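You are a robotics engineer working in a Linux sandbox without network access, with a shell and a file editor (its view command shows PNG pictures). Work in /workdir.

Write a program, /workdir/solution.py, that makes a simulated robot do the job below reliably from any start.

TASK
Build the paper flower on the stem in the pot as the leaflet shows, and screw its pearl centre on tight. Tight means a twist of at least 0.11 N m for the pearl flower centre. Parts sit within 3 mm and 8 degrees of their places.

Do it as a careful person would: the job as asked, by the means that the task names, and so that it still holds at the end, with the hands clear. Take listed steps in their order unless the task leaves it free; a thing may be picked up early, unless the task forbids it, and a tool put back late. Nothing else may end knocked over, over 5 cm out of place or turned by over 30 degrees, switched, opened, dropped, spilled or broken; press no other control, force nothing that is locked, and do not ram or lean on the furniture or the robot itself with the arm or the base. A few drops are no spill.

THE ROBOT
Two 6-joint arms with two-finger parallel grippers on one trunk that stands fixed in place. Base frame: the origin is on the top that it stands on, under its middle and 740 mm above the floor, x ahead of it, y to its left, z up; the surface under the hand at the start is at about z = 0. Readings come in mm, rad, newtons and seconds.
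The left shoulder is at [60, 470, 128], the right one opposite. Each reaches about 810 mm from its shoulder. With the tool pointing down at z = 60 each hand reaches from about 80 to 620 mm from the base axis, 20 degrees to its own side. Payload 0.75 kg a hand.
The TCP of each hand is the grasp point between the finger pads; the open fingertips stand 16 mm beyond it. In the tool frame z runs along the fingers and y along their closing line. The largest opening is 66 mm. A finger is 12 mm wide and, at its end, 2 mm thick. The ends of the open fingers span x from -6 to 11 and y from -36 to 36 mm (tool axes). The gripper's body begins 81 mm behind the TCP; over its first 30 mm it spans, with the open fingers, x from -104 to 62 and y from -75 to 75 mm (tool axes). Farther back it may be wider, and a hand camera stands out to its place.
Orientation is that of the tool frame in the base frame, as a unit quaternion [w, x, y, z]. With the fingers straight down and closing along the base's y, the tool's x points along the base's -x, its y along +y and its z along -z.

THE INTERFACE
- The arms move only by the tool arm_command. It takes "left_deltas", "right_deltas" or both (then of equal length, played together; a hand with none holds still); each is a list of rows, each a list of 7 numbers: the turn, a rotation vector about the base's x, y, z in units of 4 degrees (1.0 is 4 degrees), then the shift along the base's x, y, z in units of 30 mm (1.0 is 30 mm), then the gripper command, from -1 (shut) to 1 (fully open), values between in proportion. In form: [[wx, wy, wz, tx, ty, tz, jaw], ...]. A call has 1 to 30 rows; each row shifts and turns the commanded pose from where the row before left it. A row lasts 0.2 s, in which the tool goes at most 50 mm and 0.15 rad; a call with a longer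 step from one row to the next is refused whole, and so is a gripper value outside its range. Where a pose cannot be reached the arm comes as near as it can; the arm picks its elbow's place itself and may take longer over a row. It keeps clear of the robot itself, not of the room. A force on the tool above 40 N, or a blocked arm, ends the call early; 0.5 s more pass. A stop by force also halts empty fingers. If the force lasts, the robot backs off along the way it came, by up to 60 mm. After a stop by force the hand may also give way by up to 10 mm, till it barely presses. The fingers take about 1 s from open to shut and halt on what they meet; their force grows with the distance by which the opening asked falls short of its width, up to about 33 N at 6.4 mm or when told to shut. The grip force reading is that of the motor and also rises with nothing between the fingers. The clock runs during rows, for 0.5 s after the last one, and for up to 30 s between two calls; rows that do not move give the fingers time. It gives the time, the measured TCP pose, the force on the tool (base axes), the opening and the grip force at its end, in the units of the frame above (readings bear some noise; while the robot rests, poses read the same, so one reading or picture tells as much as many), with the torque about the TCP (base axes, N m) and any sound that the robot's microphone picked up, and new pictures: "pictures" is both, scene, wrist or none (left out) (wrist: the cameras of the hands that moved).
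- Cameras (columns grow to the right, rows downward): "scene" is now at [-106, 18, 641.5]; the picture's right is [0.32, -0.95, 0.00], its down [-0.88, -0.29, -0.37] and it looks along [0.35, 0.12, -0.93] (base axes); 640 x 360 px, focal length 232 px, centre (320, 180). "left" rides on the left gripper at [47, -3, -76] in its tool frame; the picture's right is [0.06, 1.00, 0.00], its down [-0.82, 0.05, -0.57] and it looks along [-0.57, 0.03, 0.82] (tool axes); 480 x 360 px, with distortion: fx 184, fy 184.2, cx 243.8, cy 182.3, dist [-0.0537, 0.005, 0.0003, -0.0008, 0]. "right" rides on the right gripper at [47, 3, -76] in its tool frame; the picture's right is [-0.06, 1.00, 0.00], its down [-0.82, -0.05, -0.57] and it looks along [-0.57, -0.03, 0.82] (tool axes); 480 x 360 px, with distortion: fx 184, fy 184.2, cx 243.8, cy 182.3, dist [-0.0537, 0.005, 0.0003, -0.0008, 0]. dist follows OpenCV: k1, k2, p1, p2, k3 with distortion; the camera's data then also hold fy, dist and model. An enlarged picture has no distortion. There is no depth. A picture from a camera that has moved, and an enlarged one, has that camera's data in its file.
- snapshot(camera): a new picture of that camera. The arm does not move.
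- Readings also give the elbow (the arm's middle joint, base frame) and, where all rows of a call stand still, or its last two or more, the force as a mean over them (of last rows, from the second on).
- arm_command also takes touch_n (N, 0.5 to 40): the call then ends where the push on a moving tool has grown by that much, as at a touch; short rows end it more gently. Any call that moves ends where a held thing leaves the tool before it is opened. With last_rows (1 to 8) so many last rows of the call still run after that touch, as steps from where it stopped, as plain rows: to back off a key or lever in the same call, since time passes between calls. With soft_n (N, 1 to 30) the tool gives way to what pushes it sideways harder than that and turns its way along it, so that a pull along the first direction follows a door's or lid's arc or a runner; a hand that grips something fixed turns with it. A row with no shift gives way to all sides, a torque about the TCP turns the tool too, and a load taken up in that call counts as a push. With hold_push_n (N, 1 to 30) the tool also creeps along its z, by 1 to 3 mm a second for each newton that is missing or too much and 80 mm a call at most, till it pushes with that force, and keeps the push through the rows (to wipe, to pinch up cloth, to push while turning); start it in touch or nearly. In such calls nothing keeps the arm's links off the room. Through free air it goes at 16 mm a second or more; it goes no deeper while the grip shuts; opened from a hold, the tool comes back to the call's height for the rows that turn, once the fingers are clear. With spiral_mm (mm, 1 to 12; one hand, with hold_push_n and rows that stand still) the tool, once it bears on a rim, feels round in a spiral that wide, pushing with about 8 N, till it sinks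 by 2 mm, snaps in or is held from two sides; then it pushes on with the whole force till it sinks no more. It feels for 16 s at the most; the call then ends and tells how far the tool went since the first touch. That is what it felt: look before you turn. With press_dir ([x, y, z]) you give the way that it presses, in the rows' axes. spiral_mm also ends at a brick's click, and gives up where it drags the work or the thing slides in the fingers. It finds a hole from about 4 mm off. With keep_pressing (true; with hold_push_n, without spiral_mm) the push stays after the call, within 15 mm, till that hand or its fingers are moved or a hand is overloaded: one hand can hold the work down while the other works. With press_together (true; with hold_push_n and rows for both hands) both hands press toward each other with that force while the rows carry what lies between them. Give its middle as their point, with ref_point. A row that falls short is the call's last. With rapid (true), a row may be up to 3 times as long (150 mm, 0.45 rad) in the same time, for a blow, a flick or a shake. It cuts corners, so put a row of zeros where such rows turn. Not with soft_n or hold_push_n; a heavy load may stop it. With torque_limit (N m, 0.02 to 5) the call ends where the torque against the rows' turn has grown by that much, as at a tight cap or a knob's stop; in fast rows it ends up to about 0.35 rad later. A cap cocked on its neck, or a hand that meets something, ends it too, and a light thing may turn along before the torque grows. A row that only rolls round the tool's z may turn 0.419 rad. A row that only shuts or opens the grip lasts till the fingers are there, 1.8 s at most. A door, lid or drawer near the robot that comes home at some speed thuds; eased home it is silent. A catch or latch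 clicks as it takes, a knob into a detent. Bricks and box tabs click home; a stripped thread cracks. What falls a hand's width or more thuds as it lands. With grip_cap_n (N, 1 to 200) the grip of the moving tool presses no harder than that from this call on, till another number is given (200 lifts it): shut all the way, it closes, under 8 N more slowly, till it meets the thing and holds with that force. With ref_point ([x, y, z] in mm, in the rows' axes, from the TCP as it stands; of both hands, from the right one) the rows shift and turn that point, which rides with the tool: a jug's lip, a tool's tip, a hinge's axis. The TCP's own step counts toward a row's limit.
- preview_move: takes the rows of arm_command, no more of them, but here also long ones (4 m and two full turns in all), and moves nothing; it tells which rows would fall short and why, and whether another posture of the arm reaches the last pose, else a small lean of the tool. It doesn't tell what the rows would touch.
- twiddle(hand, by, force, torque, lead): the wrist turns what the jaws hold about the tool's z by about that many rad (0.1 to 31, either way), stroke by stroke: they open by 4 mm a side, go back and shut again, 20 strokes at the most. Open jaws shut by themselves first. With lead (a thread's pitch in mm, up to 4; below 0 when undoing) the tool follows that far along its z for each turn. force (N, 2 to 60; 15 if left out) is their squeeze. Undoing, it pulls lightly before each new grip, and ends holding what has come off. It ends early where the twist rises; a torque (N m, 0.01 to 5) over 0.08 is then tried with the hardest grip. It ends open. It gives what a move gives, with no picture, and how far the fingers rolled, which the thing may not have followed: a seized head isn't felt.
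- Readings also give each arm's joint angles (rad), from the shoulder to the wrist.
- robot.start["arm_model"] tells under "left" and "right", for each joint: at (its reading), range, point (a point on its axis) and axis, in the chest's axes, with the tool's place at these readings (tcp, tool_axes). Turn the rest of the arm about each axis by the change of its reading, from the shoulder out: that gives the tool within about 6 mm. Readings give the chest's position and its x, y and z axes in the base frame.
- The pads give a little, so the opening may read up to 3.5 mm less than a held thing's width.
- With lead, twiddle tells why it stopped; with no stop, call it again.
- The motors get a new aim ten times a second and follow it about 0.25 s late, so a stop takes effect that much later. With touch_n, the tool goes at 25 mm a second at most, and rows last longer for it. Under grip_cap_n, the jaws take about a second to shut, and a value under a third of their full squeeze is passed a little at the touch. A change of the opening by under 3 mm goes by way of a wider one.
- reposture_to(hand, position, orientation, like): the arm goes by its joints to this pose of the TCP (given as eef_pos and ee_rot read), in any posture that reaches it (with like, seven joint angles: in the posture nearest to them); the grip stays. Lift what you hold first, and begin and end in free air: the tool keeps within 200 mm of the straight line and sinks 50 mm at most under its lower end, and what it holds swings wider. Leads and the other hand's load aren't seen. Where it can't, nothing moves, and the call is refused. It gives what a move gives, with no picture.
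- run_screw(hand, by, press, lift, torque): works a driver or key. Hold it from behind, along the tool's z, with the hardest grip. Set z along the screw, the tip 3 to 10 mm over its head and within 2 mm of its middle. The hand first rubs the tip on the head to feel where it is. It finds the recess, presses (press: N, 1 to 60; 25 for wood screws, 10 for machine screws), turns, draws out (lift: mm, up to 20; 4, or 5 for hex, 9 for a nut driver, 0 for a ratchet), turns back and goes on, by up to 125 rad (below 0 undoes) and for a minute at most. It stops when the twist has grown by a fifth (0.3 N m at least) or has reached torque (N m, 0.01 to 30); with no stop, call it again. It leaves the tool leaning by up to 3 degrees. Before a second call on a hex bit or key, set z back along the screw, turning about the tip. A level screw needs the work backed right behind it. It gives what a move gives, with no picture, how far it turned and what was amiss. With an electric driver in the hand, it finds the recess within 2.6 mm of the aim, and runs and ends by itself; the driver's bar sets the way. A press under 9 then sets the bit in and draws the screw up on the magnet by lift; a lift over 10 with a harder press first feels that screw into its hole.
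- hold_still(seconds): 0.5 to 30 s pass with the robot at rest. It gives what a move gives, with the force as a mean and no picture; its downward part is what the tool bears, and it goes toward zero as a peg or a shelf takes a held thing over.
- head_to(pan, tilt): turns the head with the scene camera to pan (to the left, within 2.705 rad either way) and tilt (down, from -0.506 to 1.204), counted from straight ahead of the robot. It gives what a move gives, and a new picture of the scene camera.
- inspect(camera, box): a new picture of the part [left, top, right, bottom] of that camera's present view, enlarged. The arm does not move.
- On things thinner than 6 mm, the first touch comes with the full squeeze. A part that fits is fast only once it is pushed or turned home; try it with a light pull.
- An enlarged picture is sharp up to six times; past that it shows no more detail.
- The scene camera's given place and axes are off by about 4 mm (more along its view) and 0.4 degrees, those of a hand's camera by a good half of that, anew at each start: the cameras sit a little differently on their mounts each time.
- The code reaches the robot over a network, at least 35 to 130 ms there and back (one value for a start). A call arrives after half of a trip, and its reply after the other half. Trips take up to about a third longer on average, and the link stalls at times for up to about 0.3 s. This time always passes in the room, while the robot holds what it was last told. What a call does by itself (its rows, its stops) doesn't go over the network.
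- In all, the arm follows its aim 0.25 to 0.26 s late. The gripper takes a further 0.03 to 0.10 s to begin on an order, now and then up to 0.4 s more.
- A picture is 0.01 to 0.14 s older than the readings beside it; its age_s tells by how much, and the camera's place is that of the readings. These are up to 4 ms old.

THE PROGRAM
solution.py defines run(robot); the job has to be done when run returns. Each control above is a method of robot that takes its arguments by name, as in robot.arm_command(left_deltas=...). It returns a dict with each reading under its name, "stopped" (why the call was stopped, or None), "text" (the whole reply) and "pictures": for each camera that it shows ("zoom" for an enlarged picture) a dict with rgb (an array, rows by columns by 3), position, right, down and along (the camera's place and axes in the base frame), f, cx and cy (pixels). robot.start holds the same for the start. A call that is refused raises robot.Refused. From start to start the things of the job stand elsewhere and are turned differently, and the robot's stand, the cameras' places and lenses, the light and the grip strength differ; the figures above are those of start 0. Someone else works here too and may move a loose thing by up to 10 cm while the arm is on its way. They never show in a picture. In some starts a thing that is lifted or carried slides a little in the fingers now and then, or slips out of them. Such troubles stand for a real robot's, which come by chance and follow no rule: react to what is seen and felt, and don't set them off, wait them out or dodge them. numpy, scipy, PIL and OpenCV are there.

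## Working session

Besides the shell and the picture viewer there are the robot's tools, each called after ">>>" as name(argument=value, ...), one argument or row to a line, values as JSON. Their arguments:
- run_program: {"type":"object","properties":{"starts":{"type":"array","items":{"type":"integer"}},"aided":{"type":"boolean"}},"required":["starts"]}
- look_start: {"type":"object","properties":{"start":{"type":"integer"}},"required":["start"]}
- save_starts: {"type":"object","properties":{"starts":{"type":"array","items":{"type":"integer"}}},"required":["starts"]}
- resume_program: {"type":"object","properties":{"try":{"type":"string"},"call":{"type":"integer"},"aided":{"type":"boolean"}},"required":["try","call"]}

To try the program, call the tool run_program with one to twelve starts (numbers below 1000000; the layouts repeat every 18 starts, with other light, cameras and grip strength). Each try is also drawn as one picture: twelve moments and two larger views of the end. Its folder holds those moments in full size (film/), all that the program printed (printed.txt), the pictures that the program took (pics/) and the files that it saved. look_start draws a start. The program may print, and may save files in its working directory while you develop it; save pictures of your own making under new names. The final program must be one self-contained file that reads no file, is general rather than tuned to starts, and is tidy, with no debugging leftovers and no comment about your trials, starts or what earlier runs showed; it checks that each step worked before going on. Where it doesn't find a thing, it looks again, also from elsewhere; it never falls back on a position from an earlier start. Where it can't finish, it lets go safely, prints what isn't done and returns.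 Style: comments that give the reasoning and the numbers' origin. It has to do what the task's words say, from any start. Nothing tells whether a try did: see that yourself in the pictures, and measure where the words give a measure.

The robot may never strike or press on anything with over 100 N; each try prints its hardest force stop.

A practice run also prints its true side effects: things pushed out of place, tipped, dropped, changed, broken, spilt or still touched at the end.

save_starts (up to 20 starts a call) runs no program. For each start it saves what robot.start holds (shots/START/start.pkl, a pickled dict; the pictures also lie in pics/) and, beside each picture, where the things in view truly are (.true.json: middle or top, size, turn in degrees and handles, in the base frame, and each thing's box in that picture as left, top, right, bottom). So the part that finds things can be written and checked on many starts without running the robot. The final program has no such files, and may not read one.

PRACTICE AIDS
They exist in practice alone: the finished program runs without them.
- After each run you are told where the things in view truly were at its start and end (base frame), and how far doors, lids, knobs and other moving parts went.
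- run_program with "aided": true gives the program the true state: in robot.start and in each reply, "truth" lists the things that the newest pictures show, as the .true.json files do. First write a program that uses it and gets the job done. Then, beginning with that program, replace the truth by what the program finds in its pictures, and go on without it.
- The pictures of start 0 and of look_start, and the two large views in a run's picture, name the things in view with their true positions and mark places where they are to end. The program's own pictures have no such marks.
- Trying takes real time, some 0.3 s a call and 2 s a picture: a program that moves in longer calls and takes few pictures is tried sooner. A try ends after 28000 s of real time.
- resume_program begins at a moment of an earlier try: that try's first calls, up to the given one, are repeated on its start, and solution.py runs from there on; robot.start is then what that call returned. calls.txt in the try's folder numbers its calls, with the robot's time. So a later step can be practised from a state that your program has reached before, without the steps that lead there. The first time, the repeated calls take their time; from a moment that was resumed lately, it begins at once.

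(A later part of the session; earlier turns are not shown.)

```bash
cd /workdir && cat src/50_survey.py
```

```text
# ------------------------------------------------------------------------------------------------
# Keeping track of where everything is
# ------------------------------------------------------------------------------------------------

SURE = 0.55  # least quality of a fit: true ones have 0.7 and more, chance gives under 0.45
LOOSE = [0.2, 0.2, 0.2, 5, 5, 3]  # spreads (see fit_outline) for a thing that lies about,
UPRIGHT = [0.004, 0.004, 0.2, 5, 5, 1]  # and for one that is known to be upright at a given height


def seat_of(part):
    """Height of a part's lower face in the finished flower."""
    return SOIL_TOP + sum(below.height for below in PARTS[:PARTS.index(part)])


def level_grid(z):
    return np.stack(np.meshgrid(np.arange(-60, 690, 3.0), np.arange(-620, 560, 3.0), [z], indexing="ij"), -1)[:, :, 0]


class Survey:
    """Finds the things with the head's camera and, where that fails, with the hands' cameras."""

    def __init__(self, eyes, calibration, room):
        self.eyes, self.calibration, self.room = eyes, calibration, room
        self.random = np.random.default_rng(0)
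        self.stack = []  # the parts that are on the stem
        self.places = {}  # where the loose parts were last seen
        self.pot = None  # where its foot was last seen
        self.leaf_yaw = 0.0  # the way the first leaf points
        self.uncovered = None  # that yaw and a plan of the gravel, from before the petals hid the leaves
        self.overview = []  # the head's latest pictures of the whole bench

    def stand_back(self):
        """Clear the head's view. Anything may have moved since it last looked."""
        for arm in sorted(self.room.arms.values(), key=lambda arm: -arm.tool[2, 3]):
            arm.park()
        self.overview = []

    def calibrate(self):
        calibration = self.calibration
        self.room.things[POT] = np.array([[300, -30, 220, 0, STEM_TOP]])  # until it is seen, it may be anywhere here
        self.stand_back()
        view = self.eyes.turn_head(0, 1.05)
        if not (calibration.find_boards(view) and calibration.add(view)):
            raise Setback("the two boards are not to be seen")
        self.room.boxes = np.r_[WALLS, NEIGHBOUR + calibration.board_poses()[0][:3, 3] * [0, 1, 0]]
        self.find_leaflet()
        for arm, board in zip(self.room.arms.values(), calibration.board_poses()):
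            good = 0
            for _ in range(20):
                target = board[:3, 3] * [1, self.random.uniform(0, 1), 1]
                if good < 9 and self.look_at(arm, target, self.random.uniform(300, 420), (5, 35)):
                    if arm.hand not in calibration.fingertips:
                        self.sight_fingers(arm)
                    good += calibration.add(self.eyes.snapshot(arm.hand))
            if good < 6:
                raise Setback(f"the {arm.hand} hand's camera does not make out the boards")
            arm.park()

    def sight_fingers(self, arm):
        """Where the fingertips show in the picture fixes the camera's seat on the hand."""
        view = self.eyes.zoom_on(arm.hand, apply(arm.tool, FINGERTIPS), arm.width / 2 + 10)
        fit = fit_outline([view], Fingers(arm.width), arm.tool, [0.003] * 3 + [3] * 3, (8, 4, 1.5, 0.6))
        if fit.quality > SURE:
            self.calibration.fingertips[arm.hand] = apply(inverse(view.pose) @ fit.pose, FINGERTIPS)

    def bench_views(self):
        if not self.overview:
            self.overview = [self.eyes.zoom("scene", list(itertools.product(xs, ys, [0])))
                             for xs in ((-40, 320), (260, 620)) for ys in ((-560, 10), (-50, 480))]
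        return self.overview

    def find_leaflet(self):
        """By the purple in its pictures: steps 5 and 7 and the ring of the view from above."""
        view = self.eyes.zoom("scene", list(itertools.product((470, 640), (-470, 300), (0, 200))))
        purple = blur(view.layer((PURPLE.colour[0], 0.25)), 3)
        rings = [(-126, 42, 28, 3), (-126, 42, 14, -2), (-126, 42, 40, -1), (152, 143, 7, 1), (-50, 103, 7, 0.3)]
        points = np.concatenate([circle(radius, 0, 8)[:, ::-1] + [0, y, z] for y, z, radius, _ in rings])
        weights = np.repeat([weight for *_, weight in rings], 8) / 8
        x, y, yaw = np.meshgrid(np.arange(440, 640, 5), np.arange(-340, 200, 5), np.arange(-15, 16, 1.5) * DEG)
        poses = shift(x.ravel(), y.ravel()) @ turn(2, yaw.ravel()) @ LEAFLET_STAND
        scores = np.concatenate([sample(purple, view.project(apply(batch, points))) @ weights
                                 for batch in np.array_split(poses, 20)])
        if scores.max() < 0.4:
            raise Setback("the leaflet is not to be seen")
        self.room.leaflet = poses[scores.argmax()]

    def guesses(self, shape, point):
        """The poses that the shape may have near this point, and their spread."""
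        if shape is POT:
            return [shift(*point[:2])], UPRIGHT
        if shape in self.stack:
            yaws = np.arange(0, 360 / shape.fold, 8) * DEG
            return list(shift(*point[:2], seat_of(shape)) @ turn(2, yaws)), UPRIGHT
        spot = shift(*point[:2], self.calibration.floor(point))
        return [spot @ shape.lying(attitude) for attitude in shape.attitudes()], LOOSE

    def sight(self, camera, shape, point):
        """A close look for the shape near this point."""
        poses, spread = self.guesses(shape, point)
        radius = 130 if shape is POT else 1.2 * shape.span + 25
        view = self.eyes.zoom_on(camera, apply(poses[0], shape.middle), radius)
        return recognise(view, Covered(shape) if shape in self.stack[:-1] else shape, poses, 15 + shape.span / 3, spread)

    def examine(self, camera, shape, point):
        sighting = self.sight(camera, shape, point)
        return sighting if sighting.quality > SURE else None

    def search(self, views, shape):
        """Examine the likeliest places in these views, best first."""
        loose = shape is not POT and shape not in self.stack
        grid = level_grid(apply(self.guesses(shape, np.zeros(3))[0][0], shape.middle)[2])
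        spots = np.concatenate([grid, np.zeros_like(grid[..., :1])], -1)[..., None, :]
        allowed = self.room.gap(spots, (*HANDS, shape) if loose else (*HANDS, *self.room.things)) > -3
        ranked, points = [], list(blobs(views, shape, grid, allowed, 6))
        if not loose and self.pot is not None:  # what lies on a ring spoils its patch of colour
            points += list(self.pot + circle(75, grid[0, 0, 2], 7))
        for point in points:
            view = min(views, key=lambda view: abs(view.project(point) / view.size - 0.5).max())
            ranked.append(coarse_search(view, shape, self.guesses(shape, point)[0], 15 + shape.span / 2)[0])
        for guess in sorted(ranked, key=lambda guess: -guess.quality)[:3]:
            sighting = guess.quality > 0.15 and self.examine(guess.view.camera, shape, apply(guess.pose, shape.middle))
            if sighting:
                return sighting
        return None

    def look_at(self, arm, target, distance, slant, count=3):
        """Bring a hand's camera to that distance from the target, slant degrees (from, to) off the vertical.
        Of count random clear postures it takes the nearest. Tells whether it got there."""
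        first, second = turn(2, self.random.uniform(-np.pi, np.pi, (2, 200)))
        tools = (shift(*target) @ first @ turn(1, self.random.uniform(*slant, 200) * DEG) @ second
                 @ shift(z=distance) @ turn(1, np.pi) @ shift(*-self.calibration.mount(arm.hand)[:3, 3]))
        postures = arm.joints_for(tools)
        postures = postures[arm.clearance(postures) > 25][:count]
        try:
            arm.travel(min(postures, key=lambda q: norm(q - arm.q), default=arm.q))
        except Setback:
            return False
        return len(postures) > 0

    def glance(self, shape, last):
        """The head looks where the thing last was, then all over the bench."""
        return last is not None and self.examine("scene", shape, last) or self.search(self.bench_views(), shape)

    def find(self, shape, last):
        """If the head does not see the thing, the hands look for it from above."""
        sighting = self.glance(shape, last)
        spots = [[x, y, 0] for x in (440, 150) for y in (-20, -280, 260)]
        for spot in np.array(([] if last is None else [last] * 2) + spots, float):
            if sighting:
                break
            arm = self.room.arms["left" if spot[1] > 0 else "right"]
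            self.stand_back()
            if self.look_at(arm, spot * [1, 1, 0], 330, (0, 30)):
                sighting = self.search([self.eyes.snapshot(arm.hand)], shape)
        if not sighting:
            raise Setback(f"the {shape.name} is nowhere to be seen")
        return sighting

    def find_part(self, part):
        sighting = self.find(part, self.places.get(part))
        self.note_part(part, sighting.pose)
        return sighting

    def note_part(self, part, pose):
        self.places[part] = apply(pose, part.middle)
        self.room.things[part] = np.array([[x, y, radius, 0, z + radius] for x, y, z, radius in part.balls_at(pose)])

    @property
    def thread(self):
        return Thread(seat_of(PARTS[len(self.stack)]))

    def find_pot(self):
        """By the widest ring of petals on it or, before there is one, by its gravel. While the brass end
        of the stem stands out from what is round it, that tells the place best."""
        marker = PURPLE if PURPLE in self.stack else CALYX if CALYX in self.stack else POT
        self.note_pot(self.find(marker, self.pot).pose[:3, 3])
        if STAMENS not in self.stack:
            view = self.eyes.zoom_on("scene", self.pot + Thread.middle, 25)
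            end = recognise(view, self.thread, [shift(*self.pot)], 9, [1e-4] * 3 + [2, 2, 0.01])
            if end.quality > SURE:
                self.note_pot(end.pose[:3, 3])
        if self.stack:
            self.sight_leaves()

    def sight_leaves(self):
        """Once petals hide half of their outline, that is up to 4 degrees off. From then on, the gravel tells
        how far the pot has turned since they showed in full."""
        view = self.eyes.zoom_on("scene", self.pot + UP * (SOIL_TOP + 10), LEAVES.span + 10)
        leaves = recognise(view, Covered(LEAVES), self.guesses(LEAVES, self.pot)[0], 4, [1e-4, 1e-4, 0.2, 0.5, 0.5, 0.01])
        if leaves.quality > 0.3:
            self.leaf_yaw += wrap(yaw_of(leaves.pose) - self.leaf_yaw, np.pi)
        if PURPLE not in self.stack:
            self.uncovered = self.leaf_yaw, self.sight_gravel()
        else:
            yaw, gravel = self.uncovered
            self.leaf_yaw = yaw - self.pot_turn(gravel, yaw - self.leaf_yaw)

    def sight_gravel(self):
        """A plan of the soil in half-millimetre cells, in which only its grain is left."""
        view = self.eyes.zoom_on("scene", self.pot + POT.middle, POT_RADIUS + 15)
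        steps = np.arange(-64, 64, 0.5)
        grid = np.stack(np.meshgrid(steps, steps, [SOIL_TOP]), -1)[:, :, 0]
        plan = sample(np.log(view.rgb.mean(2) + 20), view.project(self.pot + grid))
        grain = blur(plan, 1) - blur(plan, 4)
        return grain / np.sqrt(blur(grain ** 2, 8) + 0.001) * (norm(grid[..., :2], axis=-1) < SOIL_RADIUS - 2)

    def pot_turn(self, before, guess):
        """How far the pot has turned clockwise since that plan of its gravel was made; the guess, if it is hidden.
        The right turn scores up to 0.9, any other about 0.1."""
        now, size, degrees = self.sight_gravel(), len(before), round(guess / DEG) + np.arange(-20.0, 21)
        turned = (cv2.warpAffine(before, cv2.getRotationMatrix2D((size / 2,) * 2, angle, 1), (size,) * 2) for angle in degrees)
        scores = [cv2.matchTemplate(now, plan[24:-24, 24:-24], cv2.TM_CCORR_NORMED).max() for plan in turned]
        return degrees[np.argmax(scores)] * DEG if max(scores) > 0.1 + np.median(scores) else guess

    def sight_topmost(self, camera):
        """The pose of the part that was put on last, if it shows in its place. One that hangs too high seems to
        stand off the stem by about as much; the pearl does so by 7 mm before it is screwed down."""
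        part = self.stack[-1]
        sighting = self.sight(camera, part, self.pot)
        leeway = 5 + 7 * (part is PEARL) + 3 * (camera in HANDS)
        return sighting.pose if sighting.quality > 0.42 and norm((sighting.pose[:3, 3] - self.pot)[:2]) < leeway else None

    def check_stack(self):
        """The same, by the head or else by a hand. If the part is not in its place, it counts as loose again."""
        try:
            self.find_pot()
            pose = self.sight_topmost("scene")
            for arm in self.room.arms.values():
                if pose is None and self.look_at(arm, self.pot + UP * seat_of(self.stack[-1]), 260, (20, 50)):
                    pose = self.sight_topmost(arm.hand)
                    self.stand_back()
            if pose is None:
                raise Setback(f"the {self.stack[-1].name} is not in its place on the stem")
        except Setback:
            self.stack.pop()
            raise
        return pose

    def take_stock(self):
        """Where everything is now, for keeping clear of it. What the head misses is sought when its turn comes."""
        self.stand_back()
        self.find_leaflet()
        self.find_pot()
        for part in PARTS[len(self.stack):]:
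            if all(arm.held is not part for arm in self.room.arms.values()):
                sighting = self.glance(part, self.places.get(part))
                if sighting:
                    self.note_part(part, sighting.pose)

    def note_pot(self, place, coming=()):
        """Its bulk is that of the flower so far, and of the parts that are about to come."""
        self.pot = place * [1, 1, 0]
        levels = [(POT_RADIUS, SOIL_TOP), (STEM_RADIUS, STEM_TOP)] + [
            (part.span, seat_of(part) + (part.balls[:, 2] + part.balls[:, 3]).max()) for part in (*self.stack, *coming)]
        self.room.things[POT] = np.array([[*place[:2], radius, 0, top] for radius, top in levels])
```

```bash
cd /workdir && cat src/60_job.py
```

```text
# ------------------------------------------------------------------------------------------------
# Taking parts up and setting them down
# ------------------------------------------------------------------------------------------------

PINCH = np.array([2.5, 0, 16])  # the point of the fingers' ends through which a held part's axis runs
HEADINGS = np.arange(60) * 6 * DEG  # 6 degrees divide the symmetry of every part
HOVER = STEM_TOP + 30  # parts are carried at this height, above all that can be moved
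CRAMPED = 190.0  # within this distance of the stem, the flower may be in a hand's way

Grip = namedtuple("Grip", "arm hold")  # hold: the part's pose in tool axes


def hold_of(part, lean, spin):
    """The part's pose in the hand. With a lean of 26 degrees the hand's camera looks down its hole."""
    low_corner = {SLEEVE: 28.0, PEARL: 3.0}.get(part, 1.0)  # a hub is held all the way down to its petals
    pinch = PINCH if lean else FINGERTIPS  # held straight, the part lies on the axis of the last joint
    return shift(*pinch) @ turn(1, np.pi - lean) @ turn(2, spin) @ shift(z=-low_corner - 4.5 * abs(np.sin(lean)))


def holds_of(part, lean):
    """All holds with that lean. The pearl is taken by two of its flats."""
    return hold_of(part, lean, HEADINGS[::5] if part is PEARL else HEADINGS)


def tool_round(part, pose, grip, height=0.0):
    """The tool's pose at that height over its grip on the part, or as near to that as the robot allows."""
    tool = shift(z=height) @ pose @ inverse(grip.hold)
    return shift(*grip.arm.way_out(tool, 2 * part.radius)) @ tool


def best_of(choices, trouble):
    """Of tuples that begin with a merit, the rest of the best."""
    merit, *choice = max(choices, key=lambda choice: choice[0], default=[NO_WAY])
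    if merit < NO_WAY / 2:
        raise Setback(trouble)
    return choice


def merits(arm, tools, part, ignore):
    """Millimetres of clearance up to 25, and up to 10 more for room in the joints; under 4 mm will not do.
    Each mishap in a like posture takes up to 10 off, so that the next attempt is made another way."""
    q = arm.joints_for(tools)
    gap = arm.clearance(q, 2 * (part.radius + EASE), NO_LOAD, (*HANDS, *ignore), False)
    merit = np.minimum(gap, 25) + 25 * np.minimum(arm.reserve(q), 0.4) - abs(q[..., 5]) / 2
    mishaps = sum(np.exp(-2 * norm(q - posture, axis=-1)) for posture in arm.mishaps)
    return np.where(gap > 4, merit - 10 * mishaps, NO_WAY)


class Handling:
    def __init__(self, robot):
        self.calibration, self.room = Calibration(robot.start), Room()
        self.arms = [Arm(robot, hand, self.calibration, self.room) for hand in HANDS]
        self.eyes = Eyes(robot, self.calibration, self.room)
        self.survey = Survey(self.eyes, self.calibration, self.room)

    def bench_merits(self, arm, part, tools):
        """How well the hand can come down to these poses, with both fingertips level and above the bench."""
        merit = np.min([merits(arm, shift(z=z) @ tools, part, (part,)) for z in (0, 30, 70)], 0)
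        opening = 2 * (part.radius + EASE)
        corners = apply(tools, tip_corners(opening))
        too_low = np.maximum(self.calibration.floor(corners, 1.0) - corners[..., 2], 0).max(-1)
        return merit - 5 * too_low - norm(arm.way_out(tools, opening), axis=-1) - 20 * abs(tools[..., 2, 1])

    def reach(self, part, pose, grip, views=()):
        """Bring the open fingers round the part, and give its pose. There are two looks on the way down,
        at the angle of the grasp, so that what errors are left cancel."""
        arm, hold = grip
        arm.opening = FULL_OPENING
        arm.travel(arm.joints_for(tool_round(part, pose, grip, 32 if part in self.survey.stack else 70)))
        for height, radius in ((22, part.span + 20), (4 * isinstance(part, Ring), 30)):
            view = self.eyes.zoom_on(arm.hand, apply(pose, part.middle), radius)
            views = (view, *views)
            if part is PEARL and tilt_of(pose) < FALLEN:
                near = fit = sight_pearl(view, pose, 12)
            else:
                near = recognise(view, part, [pose], 12, [0.03, 0.03, 0.1, 3, 3, 3])
                fit = fit_outline(views, part, near.pose, LOOSE)
            if near.quality < SURE or fit.quality < SURE:
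                raise Setback(f"the {part.name} is not where it was")
            spin = yaw_of(inverse(pose) @ fit.pose)  # as far as the part looks the same, the hand need not follow that
            pose = fit.pose @ turn(2, wrap(spin, 2 * np.pi / part.fold) - spin)
            arm.opening = min(part.breadth(hold) + 2 * EASE + height, FULL_OPENING)
            arm.glide(tool_round(part, pose, grip, height), 4 + height / 3)
        return pose

    def grasp(self, part, pose, grip):
        arm, tool = grip.arm, tool_round(part, pose, grip)
        target = apply(tool, PINCH)
        miss = apply(arm.tool, PINCH) - target
        if norm(miss[:2]) > 4 or miss[2] < -3:
            arm.glide(tool, 4)
        for _ in range(2):  # steering a leaning hand also lifts it a little
            arm.feed(PINCH, target + UP, 3)
            arm.settle(PINCH, target, 0.8)
        hold = inverse(arm.tool) @ pose
        hold[1, 3] -= apply(hold, part.middle)[1]  # the fingers centre it
        arm.held, arm.hold = part, hold
        arm.set_opening(0)
        arm.check_grip()

    def pick(self, part, sighting, grip):
        pose = self.reach(part, sighting.pose, grip, [sighting.view])
        if isinstance(part, Ring):  # next to the hub, its petals let the fingers go deepest
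            grip.arm.set_opening(part.breadth(grip.hold) + 4)
        self.grasp(part, pose, grip)
        del self.room.things[part]
        grip.arm.rise(HOVER)
        grip.arm.check_grip()

    def free_spots(self, part, arm, hold):
        """Upright poses on even ground, well away from the flower and in the head's sight, with their merits.
        The best lie 400 mm from the shoulder that is nearer to the pot."""
        spots = np.array(list(itertools.product(range(130, 500, 40), range(-400, 400, 40), [0.0])))
        spots[:, 2] = self.calibration.floor(spots, 20)
        spots = spots[(spots[:, 2] == self.calibration.floor(spots, -20)) & (norm(spots - self.survey.pot, axis=1) > CRAMPED)]
        sight_lines = spots[:, None] + unit(self.eyes.wide["scene"].eye - spots)[:, None] * np.arange(0, 300, 30)[:, None]
        spots = spots[self.room.gap(np.insert(sight_lines, 3, part.span, -1), (part, *HANDS)) > 20]
        poses = (shift(*spots.T)[:, None] @ turn(2, HEADINGS[::5])).reshape(-1, 4, 4)
        if hold[2, 2] > 0.5:  # Taken upside down, it can only be turned past its edge, and left to topple from there.
            poses = poses @ shift(z=part.span + 9) @ turn(1, 115 * DEG) @ shift(*-apply(hold, part.middle)) @ hold
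        shoulder = min((other.chain.shoulder for other in self.arms), key=lambda point: norm(point - self.survey.pot))
        detour = abs(norm(poses[:, :3, 3] - shoulder, axis=1) - 400)
        return zip(self.bench_merits(arm, part, poses @ inverse(hold)) - detour / 20, poses)

    def put_down(self, arm):
        part = arm.held
        pose, = best_of(self.free_spots(part, arm, arm.hold), f"there is no room to put the {part.name} down")
        tool = pose @ inverse(arm.hold)
        arm.travel(arm.joints_for(shift(z=50) @ tool))
        arm.glide(shift(z=10) @ tool, 6)
        arm.feed(PINCH, apply(tool, PINCH) - UP, 3)
        arm.release()
        self.survey.note_part(part, pose)
        arm.rise(120)

    def bench_grips(self, part, pose):
        """Ways (merit, grip, the part's pose) to take a part so that it can be stood up. One that lies on its side is
        taken with the hand leaning halfway and the fingertips below its middle; the sleeve may stand on either end."""
        fallen, upturned = tilt_of(pose) > FALLEN, tilt_of(pose) > np.pi - FALLEN
        poses = [pose, pose @ shift(z=part.height) @ turn(0, np.pi)] if fallen and part is SLEEVE else [pose]
        leans = (-132, -135, -138) if upturned else (-60, -45, -30, 35, 48) if fallen else range(-54, 43, 6)
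        for arm, lean, either in itertools.product(self.arms, leans, poses):
            holds = shift(z=-5 * fallen) @ holds_of(part, lean * DEG)
            if part.breadth(holds[0]) < FULL_OPENING - EASE:
                merit = self.bench_merits(arm, part, either @ inverse(holds))
                yield merit.max(), Grip(arm, holds[merit.argmax()]), either

    def set_aside(self, part, sighting):
        """Stand a part upright in a free spot."""
        choices = [(merit + max((spot[0] for spot in self.free_spots(part, *grip)), default=NO_WAY), grip, pose)
                   for merit, grip, pose in self.bench_grips(part, sighting.pose) if merit > NO_WAY / 2]
        grip, pose = best_of(choices, f"no hand can take the {part.name} as it lies")
        self.pick(part, sighting._replace(pose=pose), grip)
        self.put_down(grip.arm)
        self.survey.stand_back()

    def make_room(self, ring):
        """Set aside the parts that no hand could well get at once this wide ring is on the stem."""
        survey = self.survey
        for part in PARTS[PARTS.index(ring) + 1:]:
            if part in survey.places and norm(survey.places[part] - survey.pot) < CRAMPED:
                sighting, best = survey.find_part(part), []
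                for coming in ([ring], []):
                    survey.note_pot(survey.pot, coming)
                    best.append(max((way[0] for way in self.bench_grips(part, sighting.pose)), default=NO_WAY))
                if best[0] < min(best[1] - 3, 20):
                    self.set_aside(part, sighting)

    def sight_held(self, arm):
        """The part's pose in the hand as it is now: it may have slid."""
        arm.rest()
        arm.check_grip()
        part, pose = arm.held, arm.tool @ arm.hold
        view = self.eyes.zoom_on(arm.hand, apply(pose, UP * part.height), part.radius + (8 if part is PEARL else 5))
        hub = sight_pearl(view, pose, 8) if part is PEARL else sight_hub(view, part, pose)
        if hub.quality < SURE:
            arm.rise(HOVER + 30)
            self.put_down(arm)  # before it falls
            raise Setback(f"the {part.name} has shifted in the fingers")
        arm.hold = inverse(arm.tool) @ hub.pose
        return hub

    def sight_petals(self, arm):
        """A held ring may also have turned in the fingers."""
        pose = arm.tool @ arm.hold
        view = self.eyes.zoom_on(arm.hand, pose[:3, 3], arm.held.span + 10)
        guesses = list(pose @ turn(2, np.arange(-21, 22, 3) * DEG))
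        petals = recognise(view, Covered(arm.held), guesses, 2, [0.01, 0.01, 0.2, 0.3, 0.3, 1])
        if petals.quality > SURE:
            arm.hold = arm.hold @ turn(2, yaw_of(inverse(pose) @ petals.pose))


# ------------------------------------------------------------------------------------------------
# Putting parts on the stem
# ------------------------------------------------------------------------------------------------

# Turn of each ring's first petal from the first leaf, as the leaflet's steps and its view from above show.
TURNS = {CALYX: 59 * DEG, PURPLE: 30 * DEG, PINK: 0.0, WHITE: 0.0}
LEANS = np.array([26, 32, 18, 38]) * DEG  # of the hand against a held part's axis, best first
SLEEVE_LEANS = np.array([26, 29, 23]) * DEG  # beyond these, the camera does not see through its long hole
PEARL_LEANS = np.array([0, -10, -18, -26, -34, -42]) * DEG  # the farther the pot, the more the hand has to lean


class Threading(Handling):
    def __init__(self, robot):
        super().__init__(robot)
        self.offsets = {hand: np.zeros(3) for hand in HANDS}  # where each hand saw the stem, less where the head did

    def stem_for(self, arm):
        """The foot of the stem's axis, as this hand has to aim for it."""
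        return self.survey.pot + self.offsets[arm.hand]

    def yaws_for(self, part):
        if part in TURNS:
            return self.survey.leaf_yaw + TURNS[part] + np.arange(part.fold) * 2 * np.pi / part.fold
        return HEADINGS[::2]

    def tool_for(self, arm, yaw, z):
        """The tool's pose with its part on the stem's axis."""
        return shift(*self.stem_for(arm) + UP * z) @ turn(2, yaw) @ inverse(arm.hold)

    def stem_merits(self, arm, part, holds):
        """For each hold and each yaw that the leaflet allows, how well the arm can thread the part."""
        tools = shift(*self.stem_for(arm)) @ turn(2, self.yaws_for(part)) @ inverse(holds)[..., None, :, :]
        return np.minimum(*(merits(arm, shift(z=z) @ tools, part, (POT, part)) for z in (HOVER, seat_of(part) + 10)))

    def choose_grip(self, part, pose, least):
        """The best grip for both picking a part up and threading it; None if it lacks the least merit."""
        choices = []
        leans, cost = {PEARL: (PEARL_LEANS, 20), SLEEVE: (SLEEVE_LEANS, 100)}.get(part, (LEANS, 50))
        for arm, lean in itertools.product(self.arms, leans):
            holds = holds_of(part, lean)
            merit = self.bench_merits(arm, part, pose @ inverse(holds)) + self.stem_merits(arm, part, holds).max(1)
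            choices.append((merit.max() - cost * abs(lean - leans[0]), Grip(arm, holds[merit.argmax()])))
        merit, grip = max(choices, key=lambda choice: choice[0])
        return grip if merit > least and tilt_of(pose) < FALLEN else None

    def fetch(self, part):
        """The arm that holds the part, picking it up if need be. If it lies awkwardly, it is first set aside."""
        for arm in self.arms:
            if arm.held is part:
                return arm
        for least_merit in (30, 0):
            sighting = self.survey.find_part(part)
            grip = self.choose_grip(part, sighting.pose, least_merit)
            if grip:
                self.pick(part, sighting, grip)
                return grip.arm
            self.set_aside(part, sighting)
        raise Setback(f"no hand can take the {part.name} to the stem")

    def bring_to_stem(self, arm):
        yaw, = best_of(zip(self.stem_merits(arm, arm.held, arm.hold), self.yaws_for(arm.held)),
                       f"the {arm.hand} hand does not reach the stem with this hold")
        arm.travel(arm.joints_for(self.tool_for(arm, yaw, HOVER)))
        arm.check_grip()
        return yaw

    def thread_on(self, arm, yaw):
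        """Aim through the hole at the stem's end, and feed the part onto it."""
        part = arm.held
        self.sight_held(arm)
        if part in TURNS:
            self.sight_petals(arm)
        for _ in range(4):
            arm.glide(self.tool_for(arm, yaw, STEM_TOP + 8), 4)
            for tolerance in (1.0, 0.6):
                hub = self.sight_held(arm)
                foot = sight_tip(hub.view, part, hub.pose, self.survey.thread, self.stem_for(arm))
                if foot is None:
                    raise Setback(f"the stem does not show through the {part.name}")
                self.offsets[arm.hand][:2] = (foot - self.survey.pot)[:2]
                arm.settle(arm.hold[:3, 3], foot, tolerance)
            if arm.feed(arm.hold[:3, 3], foot + UP * (STEM_TOP - 9), 7):
                return
        raise Setback(f"the {part.name} does not go onto the stem")

    def let_down(self, arm, yaw):
        """Lead the part down to its seat, or as far as the stem's end stays clear of the hand's camera."""
        lowest = STEM_TOP + 15 - norm(arm.hold[:3, 3] - self.calibration.mount(arm.hand)[:3, 3])
        arm.glide(self.tool_for(arm, yaw, max(seat_of(arm.held) + 2, lowest)), 6)
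        arm.release()

    def misturn(self, part, pose):
        return wrap(yaw_of(pose) - self.yaws_for(part)[0], 2 * np.pi / part.fold)

    def align(self, part, pose):
        """Take the topmost ring again, and turn it as the leaflet shows. It is held high on its hub:
        fingers that press on its petals would drag the rings below it round."""
        yaw, holds = yaw_of(pose) - self.misturn(part, pose), holds_of(part, LEANS[0]) @ shift(z=-5)
        tools = np.array([pose, pose @ turn(2, yaw - yaw_of(pose))])[:, None] @ inverse(holds)
        grip, = best_of([(merit, Grip(arm, hold)) for arm in self.arms for merit, hold in zip(
            np.min([merits(arm, shift(z=z) @ tools, part, (POT,)) for z in (0, HOVER - seat_of(part))], (0, 1)), holds)],
            f"no hand can turn the {part.name}")
        pose = self.reach(part, pose, grip)
        self.offsets[grip.arm.hand][:2] = (pose[:3, 3] - self.survey.pot)[:2]
        self.grasp(part, upright(part, pose), grip)
        self.let_down(grip.arm, yaw)

    def sight_stem_end(self, arm, yaw):
        """The pearl has no hole to look through, so the hand looks past it on either side."""
        foot, views = self.stem_for(arm), []
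        over = arm.joints_for(self.tool_for(arm, yaw, HOVER))
        for swing in (-0.05, 0.05):  # only the turret moves, so the two places are known well
            arm.free_move([over + np.eye(6)[0] * swing])
            arm.rest()
            views.append(self.eyes.zoom_on(arm.hand, foot + Thread.middle, 18))
        hub = triangulate(views, foot + UP * seat_of(PEARL), STAMENS.radius - 0.3, 9)  # the middle of its chamfer
        above = hub.pose[:3, 3] + UP * 11.8  # so far the stem stands out beyond that
        tip = triangulate(views, above, STEM_FLAT, 1.5)
        if hub.quality < 0.35 or max(hub.quality, tip.quality) < SURE:
            raise Setback("the stem's end is not where it was")
        self.offsets[arm.hand] = (tip.pose[:3, 3] if tip.quality > SURE else above) - UP * STEM_TOP - self.survey.pot

    def start_pearl(self, arm, yaw):
        """In its hole, the stem's end goes 4 mm deep before the thread begins."""
        for _ in range(4):
            self.sight_stem_end(arm, yaw)
            self.sight_held(arm)
            arm.glide(self.tool_for(arm, yaw, STEM_TOP + 20))
            arm.glide(self.tool_for(arm, yaw, STEM_TOP + 7), 4)
            arm.settle(arm.hold[:3, 3], self.stem_for(arm), 0.5)
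            arm.feed(arm.hold[:3, 3], self.stem_for(arm) + UP * (STEM_TOP - 7), 5)
            if (arm.tool @ arm.hold)[2, 3] - self.stem_for(arm)[2] < STEM_TOP - 2.2:
                return
            arm.glide(self.tool_for(arm, yaw, HOVER))
        raise Setback("the pearl does not go onto the stem")
```

```bash
cd /workdir && cat src/70_screw.py src/80_job.py src/45_held.py
```

```text
# ------------------------------------------------------------------------------------------------
# Screwing the pearl on
# ------------------------------------------------------------------------------------------------

# Once the pearl is seated, the twist grows by 0.011 N m a degree. Two things tell that it is past TIGHT: the torque of
# the last joint, or that the pot turns along. Left alone the pot does so from 0.14 N m on; pressed down with 7 N,
# from 0.25. From about 0.3 N m on the pads ride over the pearl's corners, so turning any harder gains nothing.
TIGHT = 0.11
PITCH = 1.25  # the thread is M8

# A way to turn: the step between two checks; how far before the middle of the hand's range a stroke may begin, and
# how long it may be; the press (N); and the twist (N m) and the turn of the pot at either of which it ends.
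# In the middle of the range, shoulder and elbow stand still, so their friction does not spoil the press.
Way = namedtuple("Way", "step back longest press twist follow")
RUN_DOWN = Way(10 * DEG, 180 * DEG, 360 * DEG, 3.0, 0.02, 2.5 * DEG)
TIGHTEN = Way(4 * DEG, 20 * DEG, 28 * DEG, 7.0, TIGHT + 0.02, 3.5 * DEG)

Wrench = namedtuple("Wrench", "grip yaw swing")  # its strokes run from yaw + swing to yaw - swing


def arc(arm, tool, centre, angles):
    """Postures in which the tool is turned clockwise by these angles about the plumb line through centre."""
    return arm.joints_for(shift(*centre) @ turn(2, -angles) @ shift(*-centre) @ tool)


def room_to_turn(arm, tool, centre, sense=1, bend=0.3):
    """How far the tool can be so turned, with the elbow bent by that much at least."""
    angles = np.arange(120) * 3 * DEG
    q = arc(arm, tool, centre, sense * angles)
    free = ((arm.clearance(q, 2 * (PEARL.radius + EASE), NO_LOAD, (POT, *HANDS)) > 10)
            & (arm.reserve(q) > 0.04) & (q[:, 2] - arm.chain.crank > bend))
    free[1:] &= abs(np.diff(q, axis=0)).max(1) < 1
    return angles[max(free.argmin() - 1, 0)]


class Screwing(Threading):
    def __init__(self, robot):
        super().__init__(robot)
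        # Torques (N m) of the last joint while the pearl ran free; at first, the usual ones with a wide scatter.
        self.frictions = {hand: [-0.02, 0.04, 0.1] * 2 for hand in HANDS}

    def choose_wrench(self, centre):
        """Long strokes count, and a hand that leans little. A nearly straight elbow steers badly."""
        choices = []
        for arm, lean in itertools.product(self.arms, PEARL_LEANS):
            hold, (x, y, _) = hold_of(PEARL, lean, 0), centre - arm.chain.shoulder
            tool = shift(*centre) @ turn(2, np.arctan2(y, x)) @ inverse(hold)
            back, ahead = (room_to_turn(arm, tool, centre, sense, 0.55) for sense in (-1, 1))
            merit = back + ahead - 2 * abs(lean) + min(merits(arm, shift(z=32) @ tool, PEARL, (POT,)), 0)
            wrench = Wrench(Grip(arm, hold), np.arctan2(y, x) + (back - ahead) / 2, (back + ahead) / 2)
            choices.append((merit if back + ahead > 60 * DEG else NO_WAY, wrench))
        return best_of(choices, "no hand can turn the pearl")[0]

    def turn_back(self, wrench, pose, way):
        """Swing the open hand back round the pearl, by a whole number of its twelve flats. Gives the pearl's pose."""
        (arm, hold), centre = wrench.grip, pose[:3, 3]
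        angle = (min(wrench.swing, way.back) - wrap(yaw_of(pose) - wrench.yaw)) // (30 * DEG) * 30 * DEG
        pose = pose @ turn(2, angle)
        arm.free_move(arc(arm, pose @ inverse(hold), centre, np.linspace(angle, 0, int(abs(angle) / 0.12) + 3)[1:]))
        arm.rest()
        sighting = sight_pearl(self.eyes.zoom_on(arm.hand, centre + UP * 12, 24), pose, 9)
        if sighting.quality < SURE:
            raise Setback("the pearl is not where it was")
        pose[:3, 3] = upright(PEARL, sighting.pose)[:3, 3]
        self.survey.note_pot(pose[:3, 3] - self.offsets[arm.hand])
        return pose

    def least_twist(self, arm, torques):
        """The least that the twist on the pearl can have been at these torques of the last joint:
        their mean beyond its friction, less three standard errors. No single reading counts for more than 0.3 N m."""
        free = self.frictions[arm.hand]
        return np.minimum(torques - np.median(free), 0.3).mean() - 3 * np.std(free) / np.sqrt(len(torques))

    def stroke_path(self, arm, angle, way):
        """Waypoints, two to a step, that bear down on the held pearl and turn it clockwise by that angle."""
        point, tool = arm.hold[:3, 3], arm.tool
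        angles = np.linspace(0, angle, 2 * int(angle / way.step + 0.9) + 1)
        if norm(point[:2]) < 2 and tilt_of(tool) > 176 * DEG:  # the last joint alone does it
            path = arm.q + np.outer(angles, np.eye(6)[5]) * arm.chain.sense
        else:
            path = arc(arm, tool, apply(tool, point), angles)
        return path - np.array([arm.rates(point, q)[:, 2] for q in path]) * way.press / STIFFNESS

    @staticmethod
    def drive(arm, path):
        if arm.follow(path):
            raise Setback("the hand was stopped while it turned the pearl")
        arm.check_grip()

    def drive_to_stop(self, arm, path, way):
        """Go step by step, feeling the twist and watching the pot. Tells at which step the pearl resisted, or 0."""
        self.drive(arm, path[:1])
        gravel, pot_turns, torques = self.survey.sight_gravel(), [0.0], []
        for step in path[1:].reshape(-1, 2, 6):
            self.drive(arm, step)
            torques.append(arm.roll_torque)
            pot_turns.append(self.survey.pot_turn(gravel, pot_turns[-1]))
            counts = range(1 if way is RUN_DOWN else 2, min(len(torques), 5) + 1)
            if (pot_turns[-1] - min(pot_turns[-5:]) > way.follow
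                    or any(self.least_twist(arm, torques[-count:]) > way.twist for count in counts)):
                return len(torques)
        if way is RUN_DOWN:
            self.frictions[arm.hand] += torques
        return 0

    def screw_on(self):
        """Run the pearl down its six turns of thread, then tighten it with a fresh grip."""
        centre = self.survey.pot + UP * (seat_of(PEARL) + 7)
        wrench, way, last_way = self.choose_wrench(centre), RUN_DOWN, None
        arm = wrench.grip.arm
        pose = upright(PEARL, self.reach(PEARL, shift(*centre + self.offsets[arm.hand]) @ turn(2, wrench.yaw), wrench.grip))
        for _ in range(60):
            pose = self.turn_back(wrench, pose, way)
            self.grasp(PEARL, pose, wrench.grip)
            angle = min(wrench.swing + wrap(yaw_of(pose) - wrench.yaw), way.longest)
            path, stop = self.stroke_path(arm, angle, way), 0
            gap = pose[2, 3] - self.stem_for(arm)[2] - seat_of(PEARL)
            if way is RUN_DOWN and gap - PITCH * angle / (2 * np.pi) > 1.5:  # the camera errs by a millimetre at most
                self.drive(arm, path)
            else:
                stop = self.drive_to_stop(arm, path, way)
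            pose = pose @ turn(2, yaw_of(arm.tool @ arm.hold) - yaw_of(pose))
            if way is TIGHTEN:
                arm.rest()  # or the open fingers would sink onto the stamens
            arm.release()
            # Leaning pads may ride over the corners before either sign is sure. Then the pearl resists again at once.
            if (stop and way is TIGHTEN) or (stop == 1 and last_way is TIGHTEN):
                return
            way, last_way = TIGHTEN if stop else RUN_DOWN, way
        raise Setback("the pearl does not get tight")


# ------------------------------------------------------------------------------------------------
# The job
# ------------------------------------------------------------------------------------------------

MISTURN = 4.5 * DEG  # of the 8 degrees allowed; the rest is for the camera's error and the drag of tightening
ATTEMPTS = 9


class Job(Screwing):
    def __init__(self, robot):
        super().__init__(robot)
        self.troubles = (Setback, robot.Refused, np.linalg.LinAlgError)
        self.tight = False

    def put_on(self, part):
        """One step of the leaflet. It can be begun again from wherever a setback has left it."""
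        survey = self.survey
        if part not in survey.stack:
            arm = self.fetch(part)
            yaw = self.bring_to_stem(arm)
            if part is PEARL:
                self.start_pearl(arm, yaw)
                survey.stack.append(part)
                angle = room_to_turn(arm, arm.tool, (arm.tool @ arm.hold)[:3, 3])
                self.drive(arm, self.stroke_path(arm, angle, RUN_DOWN))  # the thread takes hold before the fingers let go
            else:
                self.thread_on(arm, yaw)
                survey.stack.append(part)
                self.let_down(arm, yaw)
        self.withdraw()
        pose = survey.check_stack()
        for _ in range(2):
            if part in TURNS and abs(self.misturn(part, pose)) > MISTURN:
                self.align(part, pose)
                self.withdraw()
                pose = survey.check_stack()
        if part is PEARL:
            self.screw_on()
            self.tight = True

    def withdraw(self):
        """Let go of all but a part that is being carried, and clear the head's view."""
        for arm in self.arms:
            if arm.held and (arm.held in self.survey.stack or not arm.grips):
                arm.rest()
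                arm.release()
            arm.rise(STEM_TOP + 70)
        self.survey.stand_back()

    def empty_hands(self):
        self.withdraw()
        for arm in self.arms:
            if arm.held:
                self.put_down(arm)
                self.survey.stand_back()

    def persist(self, step, *arguments):
        """After a setback, look at everything anew and try again; every second time with a fresh grip."""
        for attempt in range(ATTEMPTS):
            try:
                if attempt:
                    self.withdraw()
                    if self.survey.pot is not None:
                        self.survey.take_stock()
                    if attempt % 2 == 0:
                        self.empty_hands()
                return step(*arguments)
            except self.troubles as trouble:
                print(f"Setback: {trouble}.")
                for arm in self.arms:
                    arm.mishaps.append(arm.q)
        raise Setback(f"{ATTEMPTS} attempts have failed")

    def build(self):
        self.persist(self.survey.calibrate)
        self.persist(self.survey.take_stock)
        for part in PARTS:
            if part in (LEAVES, PURPLE):
                self.persist(self.make_room, part)
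            self.persist(self.put_on, part)
        self.persist(self.withdraw)
        self.survey.check_stack()

    def give_up(self):
        for part in PARTS[len(self.survey.stack):]:
            print(f"Not done: the {part.name} is not on the stem.")
        if not self.tight:
            print("Not done: the pearl is not screwed tight.")
        for _ in range(3):
            try:
                return self.empty_hands()
            except self.troubles as trouble:
                print(f"The hands are not clear yet: {trouble}.")


def run(robot):
    job = Job(robot)
    try:
        job.build()
        print("Done: all eight parts are on the stem, and the pearl is tight.")
    except Setback as trouble:
        print(f"Giving up: {trouble}.")
        job.give_up()


# ------------------------------------------------------------------------------------------------
# A held part, seen down its hole by the hand's own camera
# ------------------------------------------------------------------------------------------------

def window(view, *outlines, margin=0):
    """1 for the pixels inside all of these convex outlines, and margin pixels beyond."""
    mask = np.ones(view.rgb.shape[:2], np.uint8)
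    for points in outlines:
        hull = cv2.convexHull(np.round(view.project(points) * 16).astype(np.int32))
        mask &= cv2.fillConvexPoly(np.zeros_like(mask), hull, 1, shift=4)
    return (cv2.dilate if margin > 0 else cv2.erode)(mask, disc(abs(margin))).astype(np.float32)


def slide(view, field, stencil, centre, reach):
    """Slide a stencil, drawn for a thing at centre, up to reach (mm) across the view: best score and centre."""
    scale = view.scale(centre)
    slack = int(reach * scale)
    padded = cv2.copyMakeBorder(field, *[slack] * 4, cv2.BORDER_CONSTANT)
    _, score, _, best = cv2.minMaxLoc(cv2.matchTemplate(padded, stencil, cv2.TM_CCORR))
    return score, centre + view.pose[:3, :2] @ (np.array(best) - slack) / scale


def edge_field(view):
    """Anything may lie behind a held part, so an edge may have either sign. Squaring the gradient,
    as a complex number, keeps its line and drops its sign. Its size levels off at 1."""
    down, right = np.gradient(blur(np.log(view.rgb + 25), 2.0), axis=(0, 1))
    squared = ((right + 1j * down) ** 2).sum(-1)
    squared /= abs(squared) + 0.012 ** 2
    return np.dstack([squared.real, squared.imag]).astype(np.float32)


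def slide_lines(view, field, pose, lines, reach):
    """Find these lines near their pose: the share of them that shows, and the pose's origin there."""
    pixels, ahead = (view.project(apply(pose, np.concatenate(points))) for points in list(zip(*lines))[:2])
    normals, shown = (outward(pixels, ahead) @ [1, 1j]) ** 2, view.inside(pixels)
    stencil = np.zeros_like(field)
    np.add.at(stencil, tuple(np.round(pixels[shown]).astype(int).T[::-1]), np.c_[normals.real, normals.imag][shown])
    return slide(view, field, stencil / len(pixels), pose[:3, 3], reach)


def slide_in_depth(view, field, pose, lines, depths, reach):
    """The same, trying them so much farther from the eye: their size tells how far off they are."""
    ray = unit(pose[:3, 3] - view.eye)
    return max((slide_lines(view, field, shift(*ray * depth) @ pose, lines, reach) for depth in depths),
               key=lambda fit: fit[0])


def circles(*radii):
    return [rim(radius, 0, int(30 * radius), ANY, 0) for radius in radii]


def sight_hub(view, part, pose):
    """The upper face tells by its size how far off the part is; the hole's lower edge tells its axis."""
    height = part.height - 0.6  # its edges are chamfered
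    field, face = edge_field(view), pose @ shift(z=height)
    for depths, reach in ((np.arange(-4, 10, 1.0), 8), (np.arange(-0.6, 0.7, 0.3), 0.5)):
        upper, face[:3, 3] = slide_in_depth(view, field, face, circles(part.radius, HOLE), depths, reach)
    margin = -0.2 if part is SLEEVE else 0.3  # the sleeve's far end is faint, and the near edge would outshine it
    hole = window(view, apply(face, circle(HOLE + margin, 0, 48)))
    lower, bottom = slide_lines(view, field * hole[..., None], face @ shift(z=-height), circles(HOLE), 1 + height / 6)
    lower /= max(sample(hole, view.project(bottom + circle(HOLE, 0, 48) @ face[:3, :3].T)).mean(), 0.35)  # may show
    tipping = motion([*np.cross(face[:3, 2], unit(face[:3, 3] - bottom)) @ face[:3, :3], 0, 0, 0])
    return Sighting(face @ tipping @ shift(z=-height), min(upper, lower), view)


def sight_tip(view, part, pose, thread, foot):
    """Where the stem's foot is, by the brass that shows through the hole. None if too little does."""
    hole = window(view, *(apply(pose, circle(HOLE, z, 48)) for z in (0, part.height)), margin=-2)
    # The flat top counts little: it mirrors the colour of the part above it.
    stencil = window(view, foot + thread.corners) - 0.8 * window(view, foot + circle(3, STEM_TOP, 48))
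    score, tip = slide(view, (view.layer(SHADED_BRASS) - 0.45) * hole, stencil, foot + UP * STEM_TOP, 9)
    return tip - UP * STEM_TOP if score > view.scale(tip) ** 2 else None  # two square millimetres of brass


def sight_pearl(view, pose, reach):
    """The pearl from close by. Its dome tells where it is; its band, how it leans and is turned."""
    dome = outline_of(PEARL, pose, view)[-1:]
    _, origin = slide_in_depth(view, edge_field(view), pose, dome, np.arange(-7.5, 8, 1.5), reach)
    pose = shift(*origin - pose[:3, 3]) @ pose
    fits = [fit_outline([view], Uncoloured(PEARL), pose @ turn(2, yaw), [0.05, 0.05, 0.1, 1, 1, 1.5], (1.2, 0.6, 0.3))
            for yaw in np.array([0, -10, 10]) * DEG]
    return max(fits, key=lambda fit: fit.quality)


def triangulate(views, centre, radius, reach):
    """The centre of a level circle that shows within reach of this one in all views."""
    shares, across = [], []
    for view in views:
        depths = np.linspace(-reach, reach, 7)
        share, point = slide_in_depth(view, edge_field(view), shift(*centre), circles(radius), depths, reach)
        ray = unit(point - view.eye)
        shares.append(share)
        across.append(np.eye(3) - np.outer(ray, ray))
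    centre = np.linalg.solve(sum(across), sum(flatten @ view.eye for flatten, view in zip(across, views)))
    stray = max(norm(flatten @ (centre - view.eye)) for flatten, view in zip(across, views))
    return Sighting(shift(*centre), np.median(shares) * (stray < 1), views[0])
```

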